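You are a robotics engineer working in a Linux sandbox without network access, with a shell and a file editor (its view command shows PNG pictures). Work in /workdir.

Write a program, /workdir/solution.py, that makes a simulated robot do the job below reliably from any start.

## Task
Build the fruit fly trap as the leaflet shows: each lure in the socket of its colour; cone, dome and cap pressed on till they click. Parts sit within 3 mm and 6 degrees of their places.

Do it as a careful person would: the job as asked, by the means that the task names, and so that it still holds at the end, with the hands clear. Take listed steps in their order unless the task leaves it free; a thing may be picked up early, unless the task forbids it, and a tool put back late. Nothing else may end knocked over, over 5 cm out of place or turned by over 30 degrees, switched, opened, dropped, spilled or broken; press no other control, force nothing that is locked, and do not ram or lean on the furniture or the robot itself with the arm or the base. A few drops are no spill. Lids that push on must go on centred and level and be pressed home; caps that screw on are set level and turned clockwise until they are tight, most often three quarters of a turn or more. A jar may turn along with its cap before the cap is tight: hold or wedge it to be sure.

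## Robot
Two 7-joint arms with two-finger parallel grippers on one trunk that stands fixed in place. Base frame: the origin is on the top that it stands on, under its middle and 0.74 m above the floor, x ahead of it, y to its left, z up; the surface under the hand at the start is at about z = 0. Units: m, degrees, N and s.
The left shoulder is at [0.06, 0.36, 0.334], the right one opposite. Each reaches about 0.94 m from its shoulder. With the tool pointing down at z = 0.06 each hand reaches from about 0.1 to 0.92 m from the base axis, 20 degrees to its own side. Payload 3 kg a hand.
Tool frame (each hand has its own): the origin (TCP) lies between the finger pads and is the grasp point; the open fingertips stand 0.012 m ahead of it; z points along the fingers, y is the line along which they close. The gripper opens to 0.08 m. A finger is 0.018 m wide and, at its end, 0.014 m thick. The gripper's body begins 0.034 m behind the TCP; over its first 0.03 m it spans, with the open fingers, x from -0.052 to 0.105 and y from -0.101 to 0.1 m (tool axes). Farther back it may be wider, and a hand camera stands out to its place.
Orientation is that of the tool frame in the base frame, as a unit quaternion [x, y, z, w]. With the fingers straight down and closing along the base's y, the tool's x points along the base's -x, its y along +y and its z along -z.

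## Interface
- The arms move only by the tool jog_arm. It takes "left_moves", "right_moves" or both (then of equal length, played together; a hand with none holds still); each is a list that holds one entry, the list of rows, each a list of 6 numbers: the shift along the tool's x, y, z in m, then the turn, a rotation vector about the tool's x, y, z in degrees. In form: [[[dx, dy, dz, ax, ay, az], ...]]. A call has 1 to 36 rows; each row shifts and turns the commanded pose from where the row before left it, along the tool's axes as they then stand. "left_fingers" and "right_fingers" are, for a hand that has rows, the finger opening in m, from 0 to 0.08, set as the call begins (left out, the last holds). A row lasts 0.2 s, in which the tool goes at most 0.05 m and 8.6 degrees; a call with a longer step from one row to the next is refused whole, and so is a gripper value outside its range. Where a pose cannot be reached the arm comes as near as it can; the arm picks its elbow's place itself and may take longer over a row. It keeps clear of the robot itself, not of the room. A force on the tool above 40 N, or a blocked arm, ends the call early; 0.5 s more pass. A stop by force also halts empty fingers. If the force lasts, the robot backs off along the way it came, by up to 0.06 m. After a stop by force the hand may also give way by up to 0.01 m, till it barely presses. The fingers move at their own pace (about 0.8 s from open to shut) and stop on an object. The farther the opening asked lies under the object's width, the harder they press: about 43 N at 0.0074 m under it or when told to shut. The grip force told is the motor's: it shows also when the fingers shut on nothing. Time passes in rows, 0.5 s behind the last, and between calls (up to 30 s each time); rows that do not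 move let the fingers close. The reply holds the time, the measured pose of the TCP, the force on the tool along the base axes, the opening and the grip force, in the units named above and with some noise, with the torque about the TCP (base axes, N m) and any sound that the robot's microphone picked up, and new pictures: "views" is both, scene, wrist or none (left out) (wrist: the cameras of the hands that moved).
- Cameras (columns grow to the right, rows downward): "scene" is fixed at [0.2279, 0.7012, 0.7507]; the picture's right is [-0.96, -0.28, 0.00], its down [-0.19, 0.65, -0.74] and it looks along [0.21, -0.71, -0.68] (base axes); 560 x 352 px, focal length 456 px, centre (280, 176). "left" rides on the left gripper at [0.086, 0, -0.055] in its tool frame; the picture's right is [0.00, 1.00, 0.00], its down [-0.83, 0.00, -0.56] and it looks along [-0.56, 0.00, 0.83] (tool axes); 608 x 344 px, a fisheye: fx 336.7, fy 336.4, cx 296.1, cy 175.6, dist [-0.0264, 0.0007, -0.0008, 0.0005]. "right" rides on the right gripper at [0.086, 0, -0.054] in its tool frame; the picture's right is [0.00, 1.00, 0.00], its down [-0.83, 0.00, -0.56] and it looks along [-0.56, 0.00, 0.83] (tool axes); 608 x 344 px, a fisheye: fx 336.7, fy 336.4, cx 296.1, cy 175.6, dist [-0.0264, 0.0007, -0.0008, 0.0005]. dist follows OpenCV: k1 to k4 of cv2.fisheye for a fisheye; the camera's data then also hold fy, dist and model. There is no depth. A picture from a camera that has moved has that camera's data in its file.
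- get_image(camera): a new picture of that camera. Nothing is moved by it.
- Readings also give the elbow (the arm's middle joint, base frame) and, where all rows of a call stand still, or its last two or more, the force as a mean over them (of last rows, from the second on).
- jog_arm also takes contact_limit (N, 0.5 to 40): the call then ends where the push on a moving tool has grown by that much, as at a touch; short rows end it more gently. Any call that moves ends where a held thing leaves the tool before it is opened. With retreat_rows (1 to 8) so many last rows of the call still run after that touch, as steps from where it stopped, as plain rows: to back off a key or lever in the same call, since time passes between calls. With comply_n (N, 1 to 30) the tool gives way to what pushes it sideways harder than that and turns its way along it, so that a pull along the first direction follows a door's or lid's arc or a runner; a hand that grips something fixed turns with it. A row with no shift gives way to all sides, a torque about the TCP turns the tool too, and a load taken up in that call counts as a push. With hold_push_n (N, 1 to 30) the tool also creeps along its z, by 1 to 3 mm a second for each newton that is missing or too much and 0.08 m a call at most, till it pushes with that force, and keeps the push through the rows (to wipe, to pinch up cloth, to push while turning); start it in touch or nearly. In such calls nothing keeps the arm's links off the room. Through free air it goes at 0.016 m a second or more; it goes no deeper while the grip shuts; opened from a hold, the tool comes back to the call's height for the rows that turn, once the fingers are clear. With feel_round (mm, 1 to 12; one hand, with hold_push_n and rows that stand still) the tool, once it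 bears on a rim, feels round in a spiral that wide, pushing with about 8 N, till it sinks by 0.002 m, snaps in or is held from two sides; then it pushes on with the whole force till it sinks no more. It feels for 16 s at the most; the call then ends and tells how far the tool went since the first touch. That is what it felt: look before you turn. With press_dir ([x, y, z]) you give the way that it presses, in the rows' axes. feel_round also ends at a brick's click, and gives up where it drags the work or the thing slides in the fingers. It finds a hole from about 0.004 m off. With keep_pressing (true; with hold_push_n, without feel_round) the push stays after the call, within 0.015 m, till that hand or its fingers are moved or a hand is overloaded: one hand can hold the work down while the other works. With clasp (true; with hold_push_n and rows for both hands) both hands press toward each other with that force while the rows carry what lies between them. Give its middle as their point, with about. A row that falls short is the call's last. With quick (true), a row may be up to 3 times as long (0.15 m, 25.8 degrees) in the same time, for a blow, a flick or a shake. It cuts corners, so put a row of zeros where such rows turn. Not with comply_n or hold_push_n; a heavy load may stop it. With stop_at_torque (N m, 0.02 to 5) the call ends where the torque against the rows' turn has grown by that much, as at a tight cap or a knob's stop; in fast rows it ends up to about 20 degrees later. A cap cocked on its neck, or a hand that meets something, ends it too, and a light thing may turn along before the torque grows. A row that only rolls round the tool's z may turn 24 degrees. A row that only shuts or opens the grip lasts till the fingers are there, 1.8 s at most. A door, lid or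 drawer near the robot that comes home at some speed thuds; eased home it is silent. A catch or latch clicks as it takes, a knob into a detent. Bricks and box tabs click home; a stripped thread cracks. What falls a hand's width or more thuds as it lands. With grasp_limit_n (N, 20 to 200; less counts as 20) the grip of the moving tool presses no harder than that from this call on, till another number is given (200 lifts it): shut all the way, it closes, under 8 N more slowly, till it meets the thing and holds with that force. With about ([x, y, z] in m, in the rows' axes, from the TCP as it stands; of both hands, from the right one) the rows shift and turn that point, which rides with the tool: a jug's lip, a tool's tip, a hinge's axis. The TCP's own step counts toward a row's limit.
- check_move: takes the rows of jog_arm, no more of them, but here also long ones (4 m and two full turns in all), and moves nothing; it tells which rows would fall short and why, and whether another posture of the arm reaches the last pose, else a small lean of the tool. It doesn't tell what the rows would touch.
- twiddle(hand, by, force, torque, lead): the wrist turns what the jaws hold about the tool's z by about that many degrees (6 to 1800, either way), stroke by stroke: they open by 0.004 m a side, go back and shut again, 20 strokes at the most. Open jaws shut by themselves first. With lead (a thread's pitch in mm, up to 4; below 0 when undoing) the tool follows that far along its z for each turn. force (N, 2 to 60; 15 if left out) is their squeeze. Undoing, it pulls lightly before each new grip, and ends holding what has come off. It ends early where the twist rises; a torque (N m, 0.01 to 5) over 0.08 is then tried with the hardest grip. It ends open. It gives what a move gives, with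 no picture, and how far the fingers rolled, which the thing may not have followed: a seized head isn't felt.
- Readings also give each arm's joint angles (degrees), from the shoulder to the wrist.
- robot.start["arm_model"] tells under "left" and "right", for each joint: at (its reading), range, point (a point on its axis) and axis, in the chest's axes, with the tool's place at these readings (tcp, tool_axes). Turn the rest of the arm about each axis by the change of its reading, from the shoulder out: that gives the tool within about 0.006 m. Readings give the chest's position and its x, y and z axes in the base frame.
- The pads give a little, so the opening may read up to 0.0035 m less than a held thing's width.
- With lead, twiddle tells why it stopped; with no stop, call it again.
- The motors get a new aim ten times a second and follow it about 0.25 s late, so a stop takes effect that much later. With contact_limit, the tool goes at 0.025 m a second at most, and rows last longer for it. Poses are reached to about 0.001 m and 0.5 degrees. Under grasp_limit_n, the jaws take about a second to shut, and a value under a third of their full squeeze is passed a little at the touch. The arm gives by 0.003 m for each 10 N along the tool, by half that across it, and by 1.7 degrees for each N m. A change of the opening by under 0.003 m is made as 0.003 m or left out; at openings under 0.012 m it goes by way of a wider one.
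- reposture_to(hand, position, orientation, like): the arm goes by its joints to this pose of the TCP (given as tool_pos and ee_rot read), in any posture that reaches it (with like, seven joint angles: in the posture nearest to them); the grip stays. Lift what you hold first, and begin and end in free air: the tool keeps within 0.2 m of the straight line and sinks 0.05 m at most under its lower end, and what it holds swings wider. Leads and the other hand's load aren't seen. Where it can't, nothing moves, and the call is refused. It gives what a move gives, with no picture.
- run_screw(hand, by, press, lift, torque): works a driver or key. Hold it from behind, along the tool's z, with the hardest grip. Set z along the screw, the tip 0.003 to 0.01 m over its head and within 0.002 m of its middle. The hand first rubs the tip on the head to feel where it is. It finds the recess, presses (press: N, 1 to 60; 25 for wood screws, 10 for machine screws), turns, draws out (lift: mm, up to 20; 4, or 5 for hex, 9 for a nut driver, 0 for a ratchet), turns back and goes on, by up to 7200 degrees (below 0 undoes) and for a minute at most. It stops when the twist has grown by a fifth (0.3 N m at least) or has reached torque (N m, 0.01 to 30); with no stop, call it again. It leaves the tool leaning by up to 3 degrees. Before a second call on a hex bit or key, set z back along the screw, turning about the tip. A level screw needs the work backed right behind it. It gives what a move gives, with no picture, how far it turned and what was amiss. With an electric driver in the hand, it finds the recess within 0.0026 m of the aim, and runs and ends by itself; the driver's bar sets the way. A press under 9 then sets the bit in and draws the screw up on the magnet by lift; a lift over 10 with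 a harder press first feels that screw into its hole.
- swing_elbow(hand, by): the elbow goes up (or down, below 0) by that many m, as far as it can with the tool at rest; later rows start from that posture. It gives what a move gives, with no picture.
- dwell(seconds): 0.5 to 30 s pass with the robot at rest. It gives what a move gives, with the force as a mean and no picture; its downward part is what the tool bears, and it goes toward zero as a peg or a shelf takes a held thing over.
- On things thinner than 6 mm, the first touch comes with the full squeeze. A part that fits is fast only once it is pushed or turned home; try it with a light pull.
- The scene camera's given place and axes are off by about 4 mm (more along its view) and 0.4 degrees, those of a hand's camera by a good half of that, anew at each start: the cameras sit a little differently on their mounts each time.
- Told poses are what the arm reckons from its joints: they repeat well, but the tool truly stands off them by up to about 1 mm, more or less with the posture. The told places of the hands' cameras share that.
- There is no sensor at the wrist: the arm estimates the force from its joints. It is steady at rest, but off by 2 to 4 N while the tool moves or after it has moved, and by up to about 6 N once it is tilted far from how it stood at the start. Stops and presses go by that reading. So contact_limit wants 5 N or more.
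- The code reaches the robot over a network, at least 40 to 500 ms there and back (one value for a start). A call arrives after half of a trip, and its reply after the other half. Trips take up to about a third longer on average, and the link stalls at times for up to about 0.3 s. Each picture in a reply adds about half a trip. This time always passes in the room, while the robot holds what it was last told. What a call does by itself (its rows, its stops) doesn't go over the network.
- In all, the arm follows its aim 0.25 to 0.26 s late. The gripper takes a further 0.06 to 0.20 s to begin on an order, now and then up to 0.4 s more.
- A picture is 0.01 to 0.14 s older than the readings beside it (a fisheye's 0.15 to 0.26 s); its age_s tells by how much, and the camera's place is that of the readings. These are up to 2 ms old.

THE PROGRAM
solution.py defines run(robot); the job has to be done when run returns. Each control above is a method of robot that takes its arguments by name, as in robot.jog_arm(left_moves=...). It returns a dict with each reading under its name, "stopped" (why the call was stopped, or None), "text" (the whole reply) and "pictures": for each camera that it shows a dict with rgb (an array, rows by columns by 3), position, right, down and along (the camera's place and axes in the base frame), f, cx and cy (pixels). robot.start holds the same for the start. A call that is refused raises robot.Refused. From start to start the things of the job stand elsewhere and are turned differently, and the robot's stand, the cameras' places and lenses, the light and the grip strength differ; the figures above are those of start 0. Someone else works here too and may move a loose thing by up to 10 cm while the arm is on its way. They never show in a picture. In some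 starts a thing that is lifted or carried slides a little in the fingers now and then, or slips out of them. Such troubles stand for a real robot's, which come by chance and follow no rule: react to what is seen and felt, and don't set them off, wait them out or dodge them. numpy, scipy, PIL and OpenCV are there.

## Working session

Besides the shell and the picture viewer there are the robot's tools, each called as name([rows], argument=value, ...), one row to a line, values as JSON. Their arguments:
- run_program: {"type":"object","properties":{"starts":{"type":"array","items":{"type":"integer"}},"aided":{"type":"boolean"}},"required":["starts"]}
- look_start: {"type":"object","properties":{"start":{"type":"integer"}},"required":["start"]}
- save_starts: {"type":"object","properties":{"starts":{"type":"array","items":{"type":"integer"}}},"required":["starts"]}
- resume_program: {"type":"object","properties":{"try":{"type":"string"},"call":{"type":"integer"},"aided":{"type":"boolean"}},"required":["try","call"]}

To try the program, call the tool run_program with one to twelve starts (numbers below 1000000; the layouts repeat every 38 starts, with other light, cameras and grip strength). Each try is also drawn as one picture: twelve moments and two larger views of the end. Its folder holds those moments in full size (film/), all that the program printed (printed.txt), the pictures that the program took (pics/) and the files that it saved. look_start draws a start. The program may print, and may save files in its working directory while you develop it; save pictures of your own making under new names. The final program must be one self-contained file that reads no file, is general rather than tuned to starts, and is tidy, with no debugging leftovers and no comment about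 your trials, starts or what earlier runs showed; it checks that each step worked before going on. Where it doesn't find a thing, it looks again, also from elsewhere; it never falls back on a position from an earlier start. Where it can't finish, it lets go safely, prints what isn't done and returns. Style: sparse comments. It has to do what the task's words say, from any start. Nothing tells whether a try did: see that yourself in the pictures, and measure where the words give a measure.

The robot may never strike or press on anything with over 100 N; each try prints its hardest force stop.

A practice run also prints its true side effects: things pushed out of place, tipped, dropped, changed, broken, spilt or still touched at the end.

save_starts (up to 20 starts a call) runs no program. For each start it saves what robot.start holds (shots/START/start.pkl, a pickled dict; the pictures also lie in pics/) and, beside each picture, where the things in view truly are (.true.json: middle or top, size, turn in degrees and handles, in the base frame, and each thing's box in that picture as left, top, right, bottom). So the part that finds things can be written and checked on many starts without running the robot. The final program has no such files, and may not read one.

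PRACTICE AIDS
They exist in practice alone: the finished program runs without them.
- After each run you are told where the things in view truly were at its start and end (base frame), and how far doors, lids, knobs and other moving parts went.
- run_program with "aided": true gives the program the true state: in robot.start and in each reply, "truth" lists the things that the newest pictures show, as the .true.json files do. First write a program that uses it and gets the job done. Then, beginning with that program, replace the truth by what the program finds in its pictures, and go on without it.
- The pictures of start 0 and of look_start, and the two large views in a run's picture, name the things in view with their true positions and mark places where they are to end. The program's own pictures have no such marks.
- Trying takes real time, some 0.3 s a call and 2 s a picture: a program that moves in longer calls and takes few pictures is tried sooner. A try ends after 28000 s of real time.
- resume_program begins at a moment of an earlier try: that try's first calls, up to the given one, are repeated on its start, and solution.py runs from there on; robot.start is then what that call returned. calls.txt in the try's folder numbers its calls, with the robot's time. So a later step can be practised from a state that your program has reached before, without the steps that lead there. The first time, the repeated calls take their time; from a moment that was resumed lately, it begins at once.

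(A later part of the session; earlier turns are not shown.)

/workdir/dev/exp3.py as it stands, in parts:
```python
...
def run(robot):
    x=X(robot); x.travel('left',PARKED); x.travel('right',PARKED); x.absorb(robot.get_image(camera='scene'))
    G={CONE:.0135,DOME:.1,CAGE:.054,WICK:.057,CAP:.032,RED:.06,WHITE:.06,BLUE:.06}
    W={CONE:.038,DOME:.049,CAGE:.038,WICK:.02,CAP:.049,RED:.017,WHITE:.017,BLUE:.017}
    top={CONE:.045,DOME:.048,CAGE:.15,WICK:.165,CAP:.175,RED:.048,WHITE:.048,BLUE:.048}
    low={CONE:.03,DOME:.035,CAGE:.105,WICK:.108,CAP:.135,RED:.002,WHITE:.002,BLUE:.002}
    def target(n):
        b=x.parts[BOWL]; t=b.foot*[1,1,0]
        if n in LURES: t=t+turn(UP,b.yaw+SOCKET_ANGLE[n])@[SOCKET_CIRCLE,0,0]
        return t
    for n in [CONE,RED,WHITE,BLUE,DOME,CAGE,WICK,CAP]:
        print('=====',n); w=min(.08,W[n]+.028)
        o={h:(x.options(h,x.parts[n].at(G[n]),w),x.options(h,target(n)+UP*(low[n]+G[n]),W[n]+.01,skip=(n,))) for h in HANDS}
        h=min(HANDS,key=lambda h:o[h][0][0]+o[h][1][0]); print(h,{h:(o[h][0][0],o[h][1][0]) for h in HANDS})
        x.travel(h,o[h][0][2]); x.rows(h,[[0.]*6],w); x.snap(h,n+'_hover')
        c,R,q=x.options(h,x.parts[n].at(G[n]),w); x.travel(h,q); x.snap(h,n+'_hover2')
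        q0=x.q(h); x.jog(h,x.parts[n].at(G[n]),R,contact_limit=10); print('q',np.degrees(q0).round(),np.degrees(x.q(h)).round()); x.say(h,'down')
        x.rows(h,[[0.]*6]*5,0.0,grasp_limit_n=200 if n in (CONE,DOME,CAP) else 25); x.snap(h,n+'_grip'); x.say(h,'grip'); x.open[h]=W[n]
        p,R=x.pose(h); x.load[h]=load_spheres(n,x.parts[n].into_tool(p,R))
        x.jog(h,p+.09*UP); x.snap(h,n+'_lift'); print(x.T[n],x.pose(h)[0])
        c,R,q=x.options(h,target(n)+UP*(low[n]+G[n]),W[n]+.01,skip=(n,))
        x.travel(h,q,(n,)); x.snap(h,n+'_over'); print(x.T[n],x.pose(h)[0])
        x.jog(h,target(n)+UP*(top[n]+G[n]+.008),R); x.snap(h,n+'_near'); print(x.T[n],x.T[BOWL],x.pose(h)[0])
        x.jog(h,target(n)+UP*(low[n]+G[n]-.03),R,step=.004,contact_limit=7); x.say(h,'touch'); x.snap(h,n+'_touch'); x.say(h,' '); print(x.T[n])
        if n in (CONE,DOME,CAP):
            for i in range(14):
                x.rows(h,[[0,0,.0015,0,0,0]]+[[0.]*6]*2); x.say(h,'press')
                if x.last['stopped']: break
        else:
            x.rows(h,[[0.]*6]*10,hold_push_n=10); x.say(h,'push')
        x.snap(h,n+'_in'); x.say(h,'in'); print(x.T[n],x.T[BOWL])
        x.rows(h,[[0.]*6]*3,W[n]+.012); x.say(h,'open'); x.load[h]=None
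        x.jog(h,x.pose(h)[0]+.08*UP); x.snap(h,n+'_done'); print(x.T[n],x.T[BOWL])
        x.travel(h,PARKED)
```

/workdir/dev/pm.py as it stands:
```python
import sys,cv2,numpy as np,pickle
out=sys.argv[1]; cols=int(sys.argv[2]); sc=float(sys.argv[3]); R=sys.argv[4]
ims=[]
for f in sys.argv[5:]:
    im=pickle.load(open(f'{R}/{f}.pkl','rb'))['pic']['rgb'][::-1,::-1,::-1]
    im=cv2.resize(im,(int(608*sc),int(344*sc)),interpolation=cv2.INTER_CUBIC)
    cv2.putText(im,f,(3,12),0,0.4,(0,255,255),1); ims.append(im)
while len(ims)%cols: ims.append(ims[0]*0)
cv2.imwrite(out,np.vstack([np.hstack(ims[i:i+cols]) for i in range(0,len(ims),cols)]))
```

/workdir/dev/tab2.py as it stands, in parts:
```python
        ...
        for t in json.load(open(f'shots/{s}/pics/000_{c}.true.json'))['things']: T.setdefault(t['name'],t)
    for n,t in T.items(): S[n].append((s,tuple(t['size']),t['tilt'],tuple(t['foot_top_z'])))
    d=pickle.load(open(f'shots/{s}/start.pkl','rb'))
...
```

```bash
cd /workdir; grep -v "^ hop" runs/006_start7/printed.txt | sed -e "s/'size': [^]]*\], //g; s/'name': //g; s/'foot_top_z'//g; s/'stops so far[^']*'//; s/the commanded pose.*//" | awk '/===== white/{s=1} /===== dome/{s=0} !s' | cut -c1-230 | head -80; grep -E "^(press|touch)" runs/006_start22/printed.txt runs/006_start24/printed.txt -h| cut -c1-200 | sed -e "s/'stops so far[^']*'//; s/the commanded pose.*//"
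```

```text
===== cone
left {'left': (np.float64(0.7484223894771307), np.float64(3.0182111921995447)), 'right': (np.float64(0.7421399155063607), np.float64(3.0478379519461454))}
q [  38.   20.    7. -132.   -6.  152.   94.] [  39.   32.    6. -129.   -9.  161.   97.]
down t 17.8 [0.4291, -0.0168, 0.0133] F [0.6, 0.8, 0.0]  w 0.0661 0.1 []
grip t 20.9 [0.4289, -0.0166, 0.013] F [0.6, 0.8, 0.0] [0.59, 0.8, -0.02] w 0.0372 30.5 []
{'black entry cone', 'centre': [0.429, -0.018, 0.105], 'yaw': -42.0, 'tilt': 0, : [0.09, 0.12]} [ 0.4285 -0.0179  0.103 ]
{'black entry cone', 'centre': [0.237, -0.015, 0.125], 'yaw': 48.0, 'tilt': 0, : [0.11, 0.14]} [ 0.2373 -0.0149  0.1231]
{'black entry cone', 'centre': [0.237, -0.015, 0.068], 'yaw': 48.0, 'tilt': 0, : [0.053, 0.083]} {'trap bowl', 'centre': [0.237, -0.015, 0.024], 'yaw': -170.0, 'tilt': 0, : [0.0, 0.048]} [ 0.2368 -0.015   0.0662]
touch t 33.2 [0.2365, -0.0158, 0.0485] F [1.1, -1.9, 0.1]  w 0.0372 30.5 ["stopped in row 7 (left hand): the force on the tool changed by as much as was asked; 
  t 34.3 [0.2367, -0.0149, 0.0483] F [0.3, -1.2, 0.8] [0.45, -1.49, 0.73] w 0.0372 31.0 []
{'black entry cone', 'centre': [0.237, -0.015, 0.05], 'yaw': 48.0, 'tilt': 0, : [0.035, 0.065]}
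press t 35.6 [0.2369, -0.0154, 0.0481] F [-0.1, 0.0, 5.6] [-0.25, 0.14, 5.53] w 0.0372 31.2 []
press t 36.8 [0.2366, -0.0156, 0.0479] F [0.3, 0.5, 8.1] [0.46, 0.53, 8.01] w 0.0372 30.3 []
press t 38.0 [0.2369, -0.0156, 0.0479] F [-1.2, 0.2, 10.9] [-1.33, 0.16, 10.85] w 0.0372 30.7 []
press t 39.3 [0.2367, -0.0159, 0.0469] F [-0.3, 1.1, 13.6] [-1.06, 1.76, 13.8] w 0.0372 30.6 ['heard: snap']
press t 40.5 [0.2367, -0.016, 0.0469] F [-0.8, 1.8, 16.5] [-0.75, 1.88, 16.45] w 0.0372 31.1 []
press t 41.8 [0.2367, -0.016, 0.0468] F [-1.6, 3.7, 22.1] [-1.71, 3.73, 22.19] w 0.0372 31.6 []
press t 43.0 [0.2367, -0.016, 0.0468] F [-2.1, 4.6, 24.8] [-2.06, 4.57, 24.79] w 0.0372 31.2 []
press t 44.2 [0.2368, -0.016, 0.0464] F [-2.7, 6.3, 29.8] [-2.77, 6.27, 29.9] w 0.0372 31.2 []
press t 45.4 [0.2369, -0.0161, 0.0459] F [-3.0, 7.0, 32.0] [-3.02, 7.05, 32.07] w 0.0372 31.3 []
press t 46.7 [0.2374, -0.0163, 0.0408] F [0.1, 3.6, 21.8] [0.08, 3.36, 21.76] w 0.0376 30.5 []
press t 47.9 [0.2374, -0.0163, 0.0408] F [-1.5, 5.4, 25.1] [-1.5, 5.32, 24.96] w 0.0376 31.1 []
press t 49.1 [0.2374, -0.0163, 0.0408] F [-2.4, 7.0, 30.7] [-2.43, 7.09, 30.83] w 0.0376 30.4 []
press t 50.4 [0.2374, -0.0163, 0.0408] F [-2.8, 7.9, 33.4] [-2.86, 7.98, 33.66] w 0.0376 30.6 []
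press t 51.5 [0.2373, -0.0163, 0.0407] F [-1.4, -1.5, -0.4] [-4.15, 10.3, 39.69] w 0.0372 30.7 [, 'stopped in row 3 (left hand): the force on the tool passed its limit at 42 N (the readings are from after the stop); 
in t 52.5 [0.2374, -0.0163, 0.0407] F [-1.8, -0.9, -0.9] [-1.79, -1.08, -0.47] w 0.0372 31.0 []
{'black entry cone', 'centre': [0.237, -0.016, 0.049], 'yaw': 49.0, 'tilt': 0, : [0.034, 0.064]} {'trap bowl', 'centre': [0.237, -0.016, 0.024], 'yaw': -170.0, 'tilt': 0, : [0.0, 0.048]}
open t 54.0 [0.2374, -0.0163, 0.0406] F [-1.5, -1.1, -0.8] [-1.56, -0.99, -0.8] w 0.0502 0.0 []
{'black entry cone', 'centre': [0.237, -0.016, 0.049], 'yaw': 49.0, 'tilt': 0, : [0.034, 0.064]} {'trap bowl', 'centre': [0.237, -0.016, 0.024], 'yaw': -170.0, 'tilt': 0, : [0.0, 0.048]}
===== red lure
left {'left': (np.float64(0.6179625925874676), np.float64(3.847419737782854)), 'right': (np.float64(0.6286764966606114), np.float64(4.2689773092900225))}
q [  43.   15.   11. -131.   -5.  146.  163.] [  44.   26.    9. -129.  -10.  155.  166.]
down t 72.5 [0.3726, -0.0737, 0.06] F [-1.9, -0.7, 0.8]  w 0.0452 0.1 []
grip t 76.2 [0.3724, -0.0735, 0.0598] F [-0.3, -0.6, 0.9] [-0.36, -0.59, 0.84] w 0.016 22.6 []
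{'red lure', 'centre': [0.373, -0.072, 0.122], 'yaw': 145.0, 'tilt': 0, : [0.09, 0.154]} [ 0.3729 -0.0732  0.15  ]
{'red lure', 'centre': [0.244, -0.055, 0.114], 'yaw': 145.0, 'tilt': 0, : [0.082, 0.146]} [ 0.244  -0.0554  0.142 ]
{'red lure', 'centre': [0.244, -0.055, 0.088], 'yaw': 145.0, 'tilt': 0, : [0.056, 0.12]} {'trap bowl', 'centre': [0.237, -0.016, 0.024], 'yaw': -170.0, 'tilt': 0, : [0.0, 0.048]} [ 0.2439 -0.0558  0.1159]
touch t 87.2 [0.2443, -0.0558, 0.0636] F [0.8, -1.1, 2.7]  w 0.016 23.0 [, "stopped in row 15 (left hand): the force on the tool changed by as much as was asked; 
  t 88.3 [0.2442, -0.0558, 0.0636] F [0.7, -1.0, 2.2] [0.87, -1.06, 2.32] w 0.016 22.8 []
{'red lure', 'centre': [0.244, -0.055, 0.036], 'yaw': 145.0, 'tilt': 1, : [0.004, 0.068]}
push t 91.0 [0.2441, -0.0563, 0.0636] F [1.1, 0.3, 9.4] [1.01, 0.48, 9.26] w 0.016 22.5 []
in t 92.0 [0.2441, -0.0563, 0.0636] F [1.1, 0.1, 9.1] [1.11, 0.24, 9.34] w 0.016 23.2 []
{'red lure', 'centre': [0.244, -0.055, 0.036], 'yaw': 145.0, 'tilt': 1, : [0.004, 0.068]} {'trap bowl', 'centre': [0.237, -0.015, 0.024], 'yaw': -170.0, 'tilt': 0, : [0.0, 0.048]}
open t 94.0 [0.2441, -0.0563, 0.0635] F [-0.5, -0.9, 0.5] [-0.5, -0.96, 0.65] w 0.0293 0.0 []
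{'red lure', 'centre': [0.244, -0.054, 0.036], 'yaw': 145.0, 'tilt': 0, : [0.004, 0.068]} {'trap bowl', 'centre': [0.237, -0.015, 0.024], 'yaw': -170.0, 'tilt': 0, : [0.0, 0.048]}
===== dome
right {'left': (np.float64(2.7263713955890645), np.float64(0.9418085843669819)), 'right': (np.float64(3.1291026809449836), np.float64(0.1785147859296119))}
q [  28.  -19.   -3. -165.   -2.  146.   -3.] [  29.   -2.   -4. -165.   -1.  164.   -4.]
down t 203.1 [0.3733, -0.2093, 0.1004] F [-1.5, 0.9, 0.4]  w 0.0775 0.0 []
grip t 206.1 [0.3733, -0.2093, 0.1005] F [-1.0, 0.8, 0.6] [-1.54, 0.81, 0.8] w 0.0483 31.2 []
{'clear dome', 'centre': [0.373, -0.21, 0.144], 'yaw': 176.0, 'tilt': 0, : [0.09, 0.198]} [ 0.3734 -0.2097  0.1903]
{'clear dome', 'centre': [0.236, -0.016, 0.169], 'yaw': -154.0, 'tilt': 0, : [0.115, 0.223]} [ 0.2361 -0.016   0.2153]
{'clear dome', 'centre': [0.235, -0.017, 0.109], 'yaw': -154.0, 'tilt': 0, : [0.055, 0.163]} {'trap bowl', 'centre': [0.236, -0.016, 0.024], 'yaw': -169.0, 'tilt': 0, : [0.0, 0.048]} [ 0.2359 -0.0164  0.1555]
touch t 215.7 [0.2359, -0.0156, 0.1416] F [-1.0, -1.1, 1.5]  w 0.0483 31.0 [, "stopped in row 6 (right hand): the force on the tool changed by as much as was asked; 
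  t 216.7 [0.2359, -0.0156, 0.1416] F [-1.0, -0.8, 1.6] [-1.01, -0.8, 1.43] w 0.0483 31.2 []
{'clear dome', 'centre': [0.236, -0.016, 0.095], 'yaw': -154.0, 'tilt': 0, : [0.041, 0.149]}
press t 218.0 [0.236, -0.0155, 0.1415] F [-1.2, -0.8, 3.5] [-1.22, -1.11, 3.52] w 0.0483 31.2 []
press t 219.2 [0.2361, -0.0157, 0.1415] F [-1.7, -0.6, 8.3] [-1.82, -0.39, 8.4] w 0.0483 30.8 []
press t 220.4 [0.2362, -0.0154, 0.1414] F [-2.8, -1.7, 11.3] [-2.72, -1.96, 11.58] w 0.0483 30.7 []
press t 221.7 [0.2364, -0.0152, 0.1413] F [-3.3, -2.5, 16.3] [-3.21, -2.59, 16.38] w 0.0483 31.0 []
press t 222.9 [0.2368, -0.0148, 0.1411] F [-3.2, -2.6, 18.1] [-3.36, -2.62, 18.07] w 0.0483 30.4 []
press t 224.2 [0.2365, -0.015, 0.1404] F [-5.8, -6.0, 21.0] [-5.25, -5.48, 21.01] w 0.0483 31.1 ['heard: snap', ]
press t 225.4 [0.2366, -0.015, 0.1404] F [-5.4, -6.2, 24.7] [-5.36, -6.43, 24.62] w 0.0483 31.3 []
press t 226.6 [0.2366, -0.0148, 0.14] F [-5.7, -7.0, 26.4] [-5.53, -6.77, 26.23] w 0.0483 31.0 []
press t 227.8 [0.2366, -0.0149, 0.1399] F [-6.3, -7.7, 29.1] [-6.21, -7.76, 29.16] w 0.0483 31.1 []
press t 229.1 [0.2367, -0.0148, 0.1397] F [-7.1, -7.2, 34.5] [-7.1, -7.43, 34.41] w 0.0483 31.7 []
press t 230.3 [0.2367, -0.0143, 0.1367] F [-2.6, 0.4, 0.5] [-5.45, -5.5, 31.2] w 0.0483 30.9 [, 'stopped in row 3 (right hand): the force on the tool passed its limit at 45 N (the readings are from after the stop); 
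in t 231.3 [0.2367, -0.0143, 0.1367] F [-2.1, 0.4, -0.5] [-2.24, 0.4, 0.24] w 0.0483 30.9 []
{'clear dome', 'centre': [0.236, -0.015, 0.094], 'yaw': -154.0, 'tilt': 0, : [0.04, 0.148]} {'trap bowl', 'centre': [0.236, -0.015, 0.024], 'yaw': -170.0, 'tilt': 0, : [0.0, 0.048]}
open t 233.0 [0.2367, -0.0143, 0.1366] F [-2.4, 0.2, 0.0] [-2.27, 0.19, 0.0] w 0.0612 0.0 []
{'clear dome', 'centre': [0.236, -0.015, 0.094], 'yaw': -154.0, 'tilt': 0, : [0.04, 0.148]} {'trap bowl', 'centre': [0.236, -0.015, 0.024], 'yaw': -170.0, 'tilt': 0, : [0.0, 0.048]}
===== cage
left {'left': (np.float64(inf), np.float64(inf)), 'right': (np.float64(0.6031662459094009), np.float64(inf))}
Traceback (most recent call last):
  File "solution.py", line 453, in run
    x.travel(h,o[h][0][2]); x.rows(h,[[0.]*6],w); x.snap(h,n+'_hover')
touch t 32.1 [0.2212, 0.0954, 0.0483] F [0.3, -0.6, 1.0]  w 0.0365 39.0 ["stopped in row 7 (right hand): the force on the tool changed by as much as was asked; 
press t 34.2 [0.2212, 0.0953, 0.0482] F [0.6, -0.3, 4.7] [0.45, -0.41, 4.09] w 0.0365 38.5 []
press t 35.5 [0.2214, 0.0959, 0.0482] F [-0.1, -0.4, 7.4] [-0.28, -1.04, 7.76] w 0.0365 38.9 []
press t 36.7 [0.2213, 0.096, 0.0482] F [-0.5, -1.3, 10.0] [-0.43, -1.25, 9.98] w 0.0365 38.7 []
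press t 37.9 [0.2213, 0.0963, 0.0481] F [-1.2, -3.0, 15.2] [-1.27, -3.12, 15.33] w 0.0365 39.1 []
press t 39.0 [0.2217, 0.0967, 0.0481] F [-1.2, -3.3, 17.6] [-1.12, -3.36, 17.58] w 0.0365 38.7 []
press t 40.2 [0.2214, 0.0961, 0.0472] F [-0.8, -4.3, 21.5] [-0.89, -4.26, 21.55] w 0.0365 39.0 ['heard: snap']
press t 41.4 [0.2214, 0.0963, 0.0472] F [-1.6, -5.9, 23.9] [-1.52, -5.89, 23.92] w 0.0365 38.9 []
press t 42.5 [0.2215, 0.0966, 0.0471] F [-2.3, -7.9, 29.3] [-2.23, -7.92, 29.32] w 0.0365 39.9 []
press t 43.7 [0.2215, 0.0966, 0.0471] F [-1.8, -7.3, 31.4] [-1.74, -7.25, 31.37] w 0.0365 38.9 []
press t 44.9 [0.2216, 0.0966, 0.0467] F [-2.2, -8.8, 35.9] [-2.23, -8.87, 35.79] w 0.0365 38.5 []
press t 45.9 [0.2216, 0.0968, 0.0465] F [-0.7, -0.1, 2.4] [-3.01, -10.68, 39.68] w 0.0365 38.8 [, 'stopped in row 3 (right hand): the force on the tool passed its
touch t 84.3 [0.1974, 0.0684, 0.0631] F [0.0, 0.7, 1.5]  w 0.0162 22.5 [, "stopped in row 15 (right hand): the force on the tool changed by as much as was asked; 
touch t 30.0 [0.1963, 0.0519, 0.0491] F [0.7, -1.2, 1.3]  w 0.0364 36.1 ["stopped in row 7 (right hand): the force on the tool changed by as much as was asked; 
press t 32.4 [0.1959, 0.0519, 0.049] F [1.0, -1.8, 6.6] [0.89, -1.91, 5.96] w 0.0364 35.0 []
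press t 33.6 [0.1965, 0.052, 0.0489] F [0.3, -1.3, 8.9] [-0.11, -1.39, 9.09] w 0.0364 35.5 []
press t 34.8 [0.1963, 0.0522, 0.0489] F [1.4, -2.9, 11.6] [1.5, -2.93, 11.68] w 0.0364 35.4 []
press t 36.0 [0.1964, 0.0521, 0.0488] F [0.4, -2.9, 16.7] [0.36, -2.88, 16.7] w 0.0364 35.4 []
press t 37.2 [0.1961, 0.0518, 0.0477] F [0.4, -2.5, 15.6] [0.5, -2.42, 15.62] w 0.0364 35.3 ['heard: snap']
press t 38.7 [0.1966, 0.0528, 0.0471] F [-0.3, -3.9, 18.6] [-0.21, -3.94, 18.67] w 0.0364 35.9 []
press t 39.9 [0.1966, 0.0528, 0.0471] F [-0.9, -3.9, 22.8] [-0.82, -3.68, 22.45] w 0.0364 35.7 []
press t 41.1 [0.1966, 0.0528, 0.0471] F [-1.1, -4.7, 25.6] [-1.14, -4.76, 25.67] w 0.0364 35.2 []
press t 42.3 [0.1966, 0.0528, 0.0471] F [-1.4, -5.6, 28.5] [-1.44, -5.64, 28.38] w 0.0364 35.2 []
press t 43.5 [0.1966, 0.0529, 0.0468] F [-2.2, -7.1, 33.2] [-2.27, -7.38, 33.91] w 0.0364 35.0 []
press t 44.8 [0.1965, 0.0529, 0.0466] F [-2.6, -8.3, 36.8] [-2.63, -8.29, 36.89] w 0.0361 34.5 []
press t 45.6 [0.1967, 0.053, 0.0466] F [-1.1, -0.6, 8.0]  w 0.0364 34.9 [, 'stopped in row 2 (right hand): the force on the tool passed its limit at 44 N (the rea
touch t 87.5 [0.2333, 0.0672, 0.0643] F [0.0, -0.2, 0.1]  w 0.0164 21.7 [, "stopped in row 16 (right hand): the force on the tool changed by as much as was asked;
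touch t 130.6 [0.165, 0.0779, 0.0644] F [1.7, -0.2, 0.7]  w 0.0164 20.9 [, "stopped in row 15 (right hand): the force on the tool changed by as much as was asked;
```

```bash
cd /workdir; sed -e 's/for n in \[CONE,RED,WHITE,BLUE,DOME,CAGE,WICK,CAP\]/for n in [CAGE,WICK,CAP]/; s/low={CONE:.03,DOME:.035,CAGE:.105,WICK:.108,CAP:.135/low={CONE:.03,DOME:.035,CAGE:.115,WICK:.125,CAP:.15/; s/low\[n\]+G\[n\]-.03/low[n]+G[n]-.04/; s/WICK:.057,CAP:.032/WICK:.057,CAP:.03/; s/range(14)/range(9)/' dev/exp3.py > dev/exp4.py; cat src/[a-d]_*.py dev/exp4.py > solution.py; tail -4 runs/006_start7/calls.txt
```

```text
141 234.7 s jog_arm
142 235.7 s jog_arm
143 237.6 s reposture_to
144 241.2 s reposture_to
```

resume_program(try="runs/006_start7", call=144, aided=true)

```text
start 7: the program ran to its end; ended at 393 s after 84 calls; force stops 2, the hardest at 45 N; side effects: none; picture: runs/007_start7/film.png
truly, at the start (base frame, m): trap bowl middle [0.237, -0.015, 0.024], turned -170.0 degrees; red lure middle [0.372, -0.073, 0.032], turned 145.0 degrees; white lure middle [0.381, 0.132, 0.032], turned -84.0 degrees; blue lure middle [0.365, 0.341, 0.032], turned -132.0 degrees; green wick cage middle [0.426, -0.434, 0.027], turned -38.0 degrees; pink wick middle [0.212, -0.183, 0.03], turned 131.0 degrees; black entry cone middle [0.429, -0.016, 0.015], turned -42.0 degrees; clear dome middle [0.373, -0.209, 0.054], turned 176.0 degrees; green hanger cap middle [0.285, -0.344, 0.028], turned 41.0 degrees; leaflet middle [0.607, 0.174, 0.133], turned -92.0 degrees
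truly, at the end (base frame, m): trap bowl middle [0.236, -0.013, 0.024], turned -169.0 degrees; red lure middle [0.243, -0.052, 0.036], turned 145.0 degrees; white lure middle [0.266, 0.013, 0.036], turned 156.0 degrees; blue lure middle [0.198, 0.0, 0.036], turned 47.0 degrees; green wick cage middle [0.468, -0.333, 0.027], turned -59.0 degrees; pink wick middle [0.235, -0.016, 0.094], turned -96.0 degrees; black entry cone middle [0.236, -0.013, 0.049], turned 50.0 degrees; clear dome middle [0.236, -0.013, 0.094], turned -154.0 degrees; green hanger cap middle [0.236, -0.013, 0.168], turned 166.0 degrees

  t 371.0 [0.2355, -0.0125, 0.1772] F [-0.8, -0.2, -0.2] [-0.79, -0.15, -0.18] w 0.0471 29.8 ['stops so far: 2, the hardest at 45 N']
{'name': 'green hanger cap', 'centre': [0.236, -0.013, 0.176], 'size': [0.049, 0.049, 0.057], 'yaw': 166.0, 'tilt': 0, 'foot_top_z': [0.147, 0.204]}
press t 372.4 [0.2355, -0.0126, 0.1771] F [-1.9, 0.3, 2.6] [-1.53, 0.14, 2.47] w 0.0471 29.2 ['stops so far: 2, the hardest at 45 N']
press t 373.6 [0.2355, -0.0126, 0.177] F [-2.2, 0.9, 4.8] [-2.25, 0.9, 4.81] w 0.0471 30.0 ['stops so far: 2, the hardest at 45 N']
press t 374.8 [0.2354, -0.0126, 0.1767] F [-2.8, 2.2, 8.8] [-3.05, 2.46, 9.83] w 0.0471 29.8 ['stops so far: 2, the hardest at 45 N']
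press t 376.1 [0.2357, -0.0127, 0.1764] F [-3.5, 3.2, 12.3] [-3.42, 3.19, 12.52] w 0.0471 29.3 ['stops so far: 2, the hardest at 45 N']
press t 377.3 [0.2359, -0.0128, 0.1759] F [-2.5, 3.2, 13.6] [-2.33, 3.22, 13.97] w 0.0471 29.4 ['stops so far: 2, the hardest at 45 N']
press t 378.5 [0.2362, -0.0127, 0.1753] F [-3.5, 4.4, 17.0] [-3.48, 4.22, 16.99] w 0.0471 29.5 ['stops so far: 2, the hardest at 45 N']
press t 379.8 [0.2354, -0.0129, 0.1693] F [-0.8, 1.6, 8.4] [-0.85, 1.25, 7.83] w 0.0471 29.2 ['heard: snap', 'stops so far: 2, the hardest at 45 N']
press t 381.0 [0.2355, -0.0131, 0.1693] F [-2.5, 3.1, 12.3] [-2.54, 3.21, 12.4] w 0.0471 29.4 ['stops so far: 2, the hardest at 45 N']
press t 382.2 [0.2355, -0.013, 0.1693] F [-3.6, 1.5, 14.4] [-3.62, 1.41, 14.26] w 0.0471 29.4 ['stops so far: 2, the hardest at 45 N']
in t 383.2 [0.2355, -0.013, 0.1693] F [-3.5, 1.5, 14.2] [-3.54, 1.42, 14.25] w 0.0471 30.1 ['stops so far: 2, the hardest at 45 N']
{'name': 'green hanger cap', 'centre': [0.236, -0.013, 0.168], 'size': [0.049, 0.049, 0.057], 'yaw': 165.0, 'tilt': 0, 'foot_top_z': [0.14, 0.197]} {'name': 'trap bowl', 'centre': [0.235, -0.013, 0.024], 'size': [0.136, 0.136, 0.048], 'yaw': -169.0, 'tilt': 0, 'foot_top_z': [0.0, 0.048]}
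open t 385.2 [0.2355, -0.013, 0.1694] F [-1.2, -0.6, 0.8] [-1.14, -0.55, 0.93] w 0.0612 0.0 ['stops so far: 2, the hardest at 45 N']
{'name': 'green hanger cap', 'centre': [0.236, -0.013, 0.168], 'size': [0.049, 0.049, 0.057], 'yaw': 166.0, 'tilt': 0, 'foot_top_z': [0.14, 0.196]} {'name': 'trap bowl', 'centre': [0.236, -0.013, 0.024], 'size': [0.136, 0.136, 0.048], 'yaw': -169.0, 'tilt': 0, 'foot_top_z': [0.0, 0.048]}
 hop left [0.304 0.064 0.282] dt 1.6 qerr [ 1.  0. -1.  0. -0. -0.  0.] 
 hop left [0.394 0.516 0.629] dt 3.2 qerr [ 1. -0. -1. -0. -0.  0.  1.]
```

```bash
cd /workdir; grep -v "^ hop" runs/007_start7/printed.txt | sed -e "s/'size': [^]]*\], //g; s/'name': //g; s/'foot_top_z'//g; s/'stops so far[^']*'//; s/the commanded pose.*//; s/{'trap bowl.*}//" | grep -v ^press | cut -c1-200 | head -22;  ls runs/007_start7
```

```text
===== cage
right {'left': (np.float64(inf), np.float64(1.779634581581579)), 'right': (np.float64(0.6031662459094009), np.float64(1.7785646579506709))}
q [ -14.   -6.    3. -161.    0.  156.  244.] [ -13.   12.    1. -160.   -3.  171.  246.]
down t 254.8 [0.4262, -0.4341, 0.054] F [-0.6, 0.0, -0.1]  w 0.0661 0.0 []
grip t 258.5 [0.4261, -0.4341, 0.054] F [-0.6, 0.1, 0.0] [-0.58, -0.1, -0.17] w 0.0372 25.0 []
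{'green wick cage', 'centre': [0.426, -0.434, 0.117], 'yaw': -38.0, 'tilt': 0, : [0.09, 0.144]} [ 0.4258 -0.434   0.144 ]
{'green wick cage', 'centre': [0.468, -0.333, 0.027], 'yaw': -59.0, 'tilt': 180, : [0.0, 0.054]} [ 0.4187 -0.2237  0.1889]
{'green wick cage', 'centre': [0.468, -0.333, 0.027], 'yaw': -59.0, 'tilt': 180, : [0.0, 0.054]}  [ 0.237  -0.0145  0.2099]
touch t 277.5 [0.2364, -0.0144, 0.1606] F [-2.9, -0.3, 0.7]  w 0.0 0.2 [, "stopped in row 15 (right hand): the force on the tool changed by as much as was asked; 
  t 278.5 [0.2362, -0.0154, 0.1606] F [-2.3, -0.3, 0.3] [-2.33, -0.42, 0.5] w 0.0 0.1 []
{'green wick cage', 'centre': [0.468, -0.333, 0.027], 'yaw': -59.0, 'tilt': 180, : [0.0, 0.054]}
push t 281.2 [0.2367, -0.0146, 0.1603] F [-3.9, -3.5, 11.0] [-3.59, -3.03, 9.67] w 0.0 0.0 []
in t 282.2 [0.2368, -0.0145, 0.1603] F [-3.9, -3.6, 10.6] [-3.96, -3.48, 10.8] w 0.0 0.1 []
{'green wick cage', 'centre': [0.468, -0.333, 0.027], 'yaw': -59.0, 'tilt': 180, : [0.0, 0.054]} 
open t 284.4 [0.2368, -0.0146, 0.1598] F [-1.9, 0.4, -0.2] [-1.84, 0.12, 0.29] w 0.0505 0.0 []
{'green wick cage', 'centre': [0.468, -0.333, 0.027], 'yaw': -59.0, 'tilt': 180, : [0.0, 0.054]} 
===== wick
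left {'left': (np.float64(0.685455730537909), np.float64(0.16999766286019408)), 'right': (np.float64(7.453758551962738), np.float64(0.16573746809349546))}
q [  59.   20.   16. -124.   -9.  143.  126.] [  60.   31.   13. -123.  -14.  152.  129.]
down t 306.3 [0.2123, -0.1832, 0.0565] F [-0.7, 0.0, -0.6]  w 0.0483 0.1 []
grip t 310.0 [0.2122, -0.1832, 0.0565] F [-0.7, 0.1, -0.7] [-0.73, 0.09, -0.6] w 0.0171 21.3 []
{'pink wick', 'centre': [0.211, -0.183, 0.12], 'yaw': 131.0, 'tilt': 1, : [0.09, 0.151]} [ 0.2111 -0.1833  0.1466]
cage_done.pkl
cage_grip.pkl
cage_hover.pkl
cage_hover2.pkl
cage_in.pkl
cage_lift.pkl
cage_near.pkl
cage_over.pkl
cage_touch.pkl
calls.txt
cap_done.pkl
cap_grip.pkl
cap_hover.pkl
cap_hover2.pkl
cap_in.pkl
cap_lift.pkl
cap_near.pkl
cap_over.pkl
cap_touch.pkl
film
film.png
pics
printed.txt
solution.py
wick_done.pkl
wick_grip.pkl
wick_hover.pkl
wick_hover2.pkl
wick_in.pkl
wick_lift.pkl
wick_near.pkl
wick_over.pkl
wick_touch.pkl
```

```bash
cd /workdir; grep "^ hop" runs/007_start7/printed.txt | head -9 | cut -c1-250; python3 dev/pm.py pics/a.png 3 1.0 runs/007_start7 cage_hover cage_grip cage_over wick_hover wick_grip wick_near cap_hover cap_grip cap_near;  python3 dev/pm.py pics/b.png 3 1.0 runs/006_start7 cone_over cone_near cone_done "red lure_over" "red lure_near" "red lure_done" dome_over dome_near dome_done
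```

```text
 hop left [0.394 0.516 0.629] dt 1.6 qerr [ 2.  0. -1.  0. -0. -0.  1.] 
 hop right [ 0.394 -0.516  0.629] dt 0.8 qerr [ 3. -0. -2. -0. -1.  0.  1.] 
 hop right [ 0.426 -0.434  0.134] dt 3.3 qerr [-2. -0.  2.  0.  0. -0.  0.] 
 hop right [ 0.426 -0.434  0.134] dt 0.9 qerr [-2. -0.  2.  0.  0. -0.  0.] 
 hop right [ 0.236 -0.015  0.249] dt 3.7 qerr [-41.   8.  -1.  -4.  -0.  11. 136.] stopped (right hand): the held thing left the tool; the commanded pose is now the measured one
 hop right [ 0.273 -0.065  0.267] dt 1.3 qerr [ 1. -0. -1. -0. -0.  0.  0.] 
 hop right [ 0.394 -0.516  0.629] dt 4.3 qerr [ 3.  0. -2.  0. -1. -0.  1.] 
 hop left [ 0.411 -0.04   0.255] dt 3.5 qerr [-2.  0.  2.  0. -0. -0.  0.] 
 hop left [ 0.212 -0.183  0.137] dt 1.4 qerr [-1.  0.  1. -0. -1. -0.  1.] 
```

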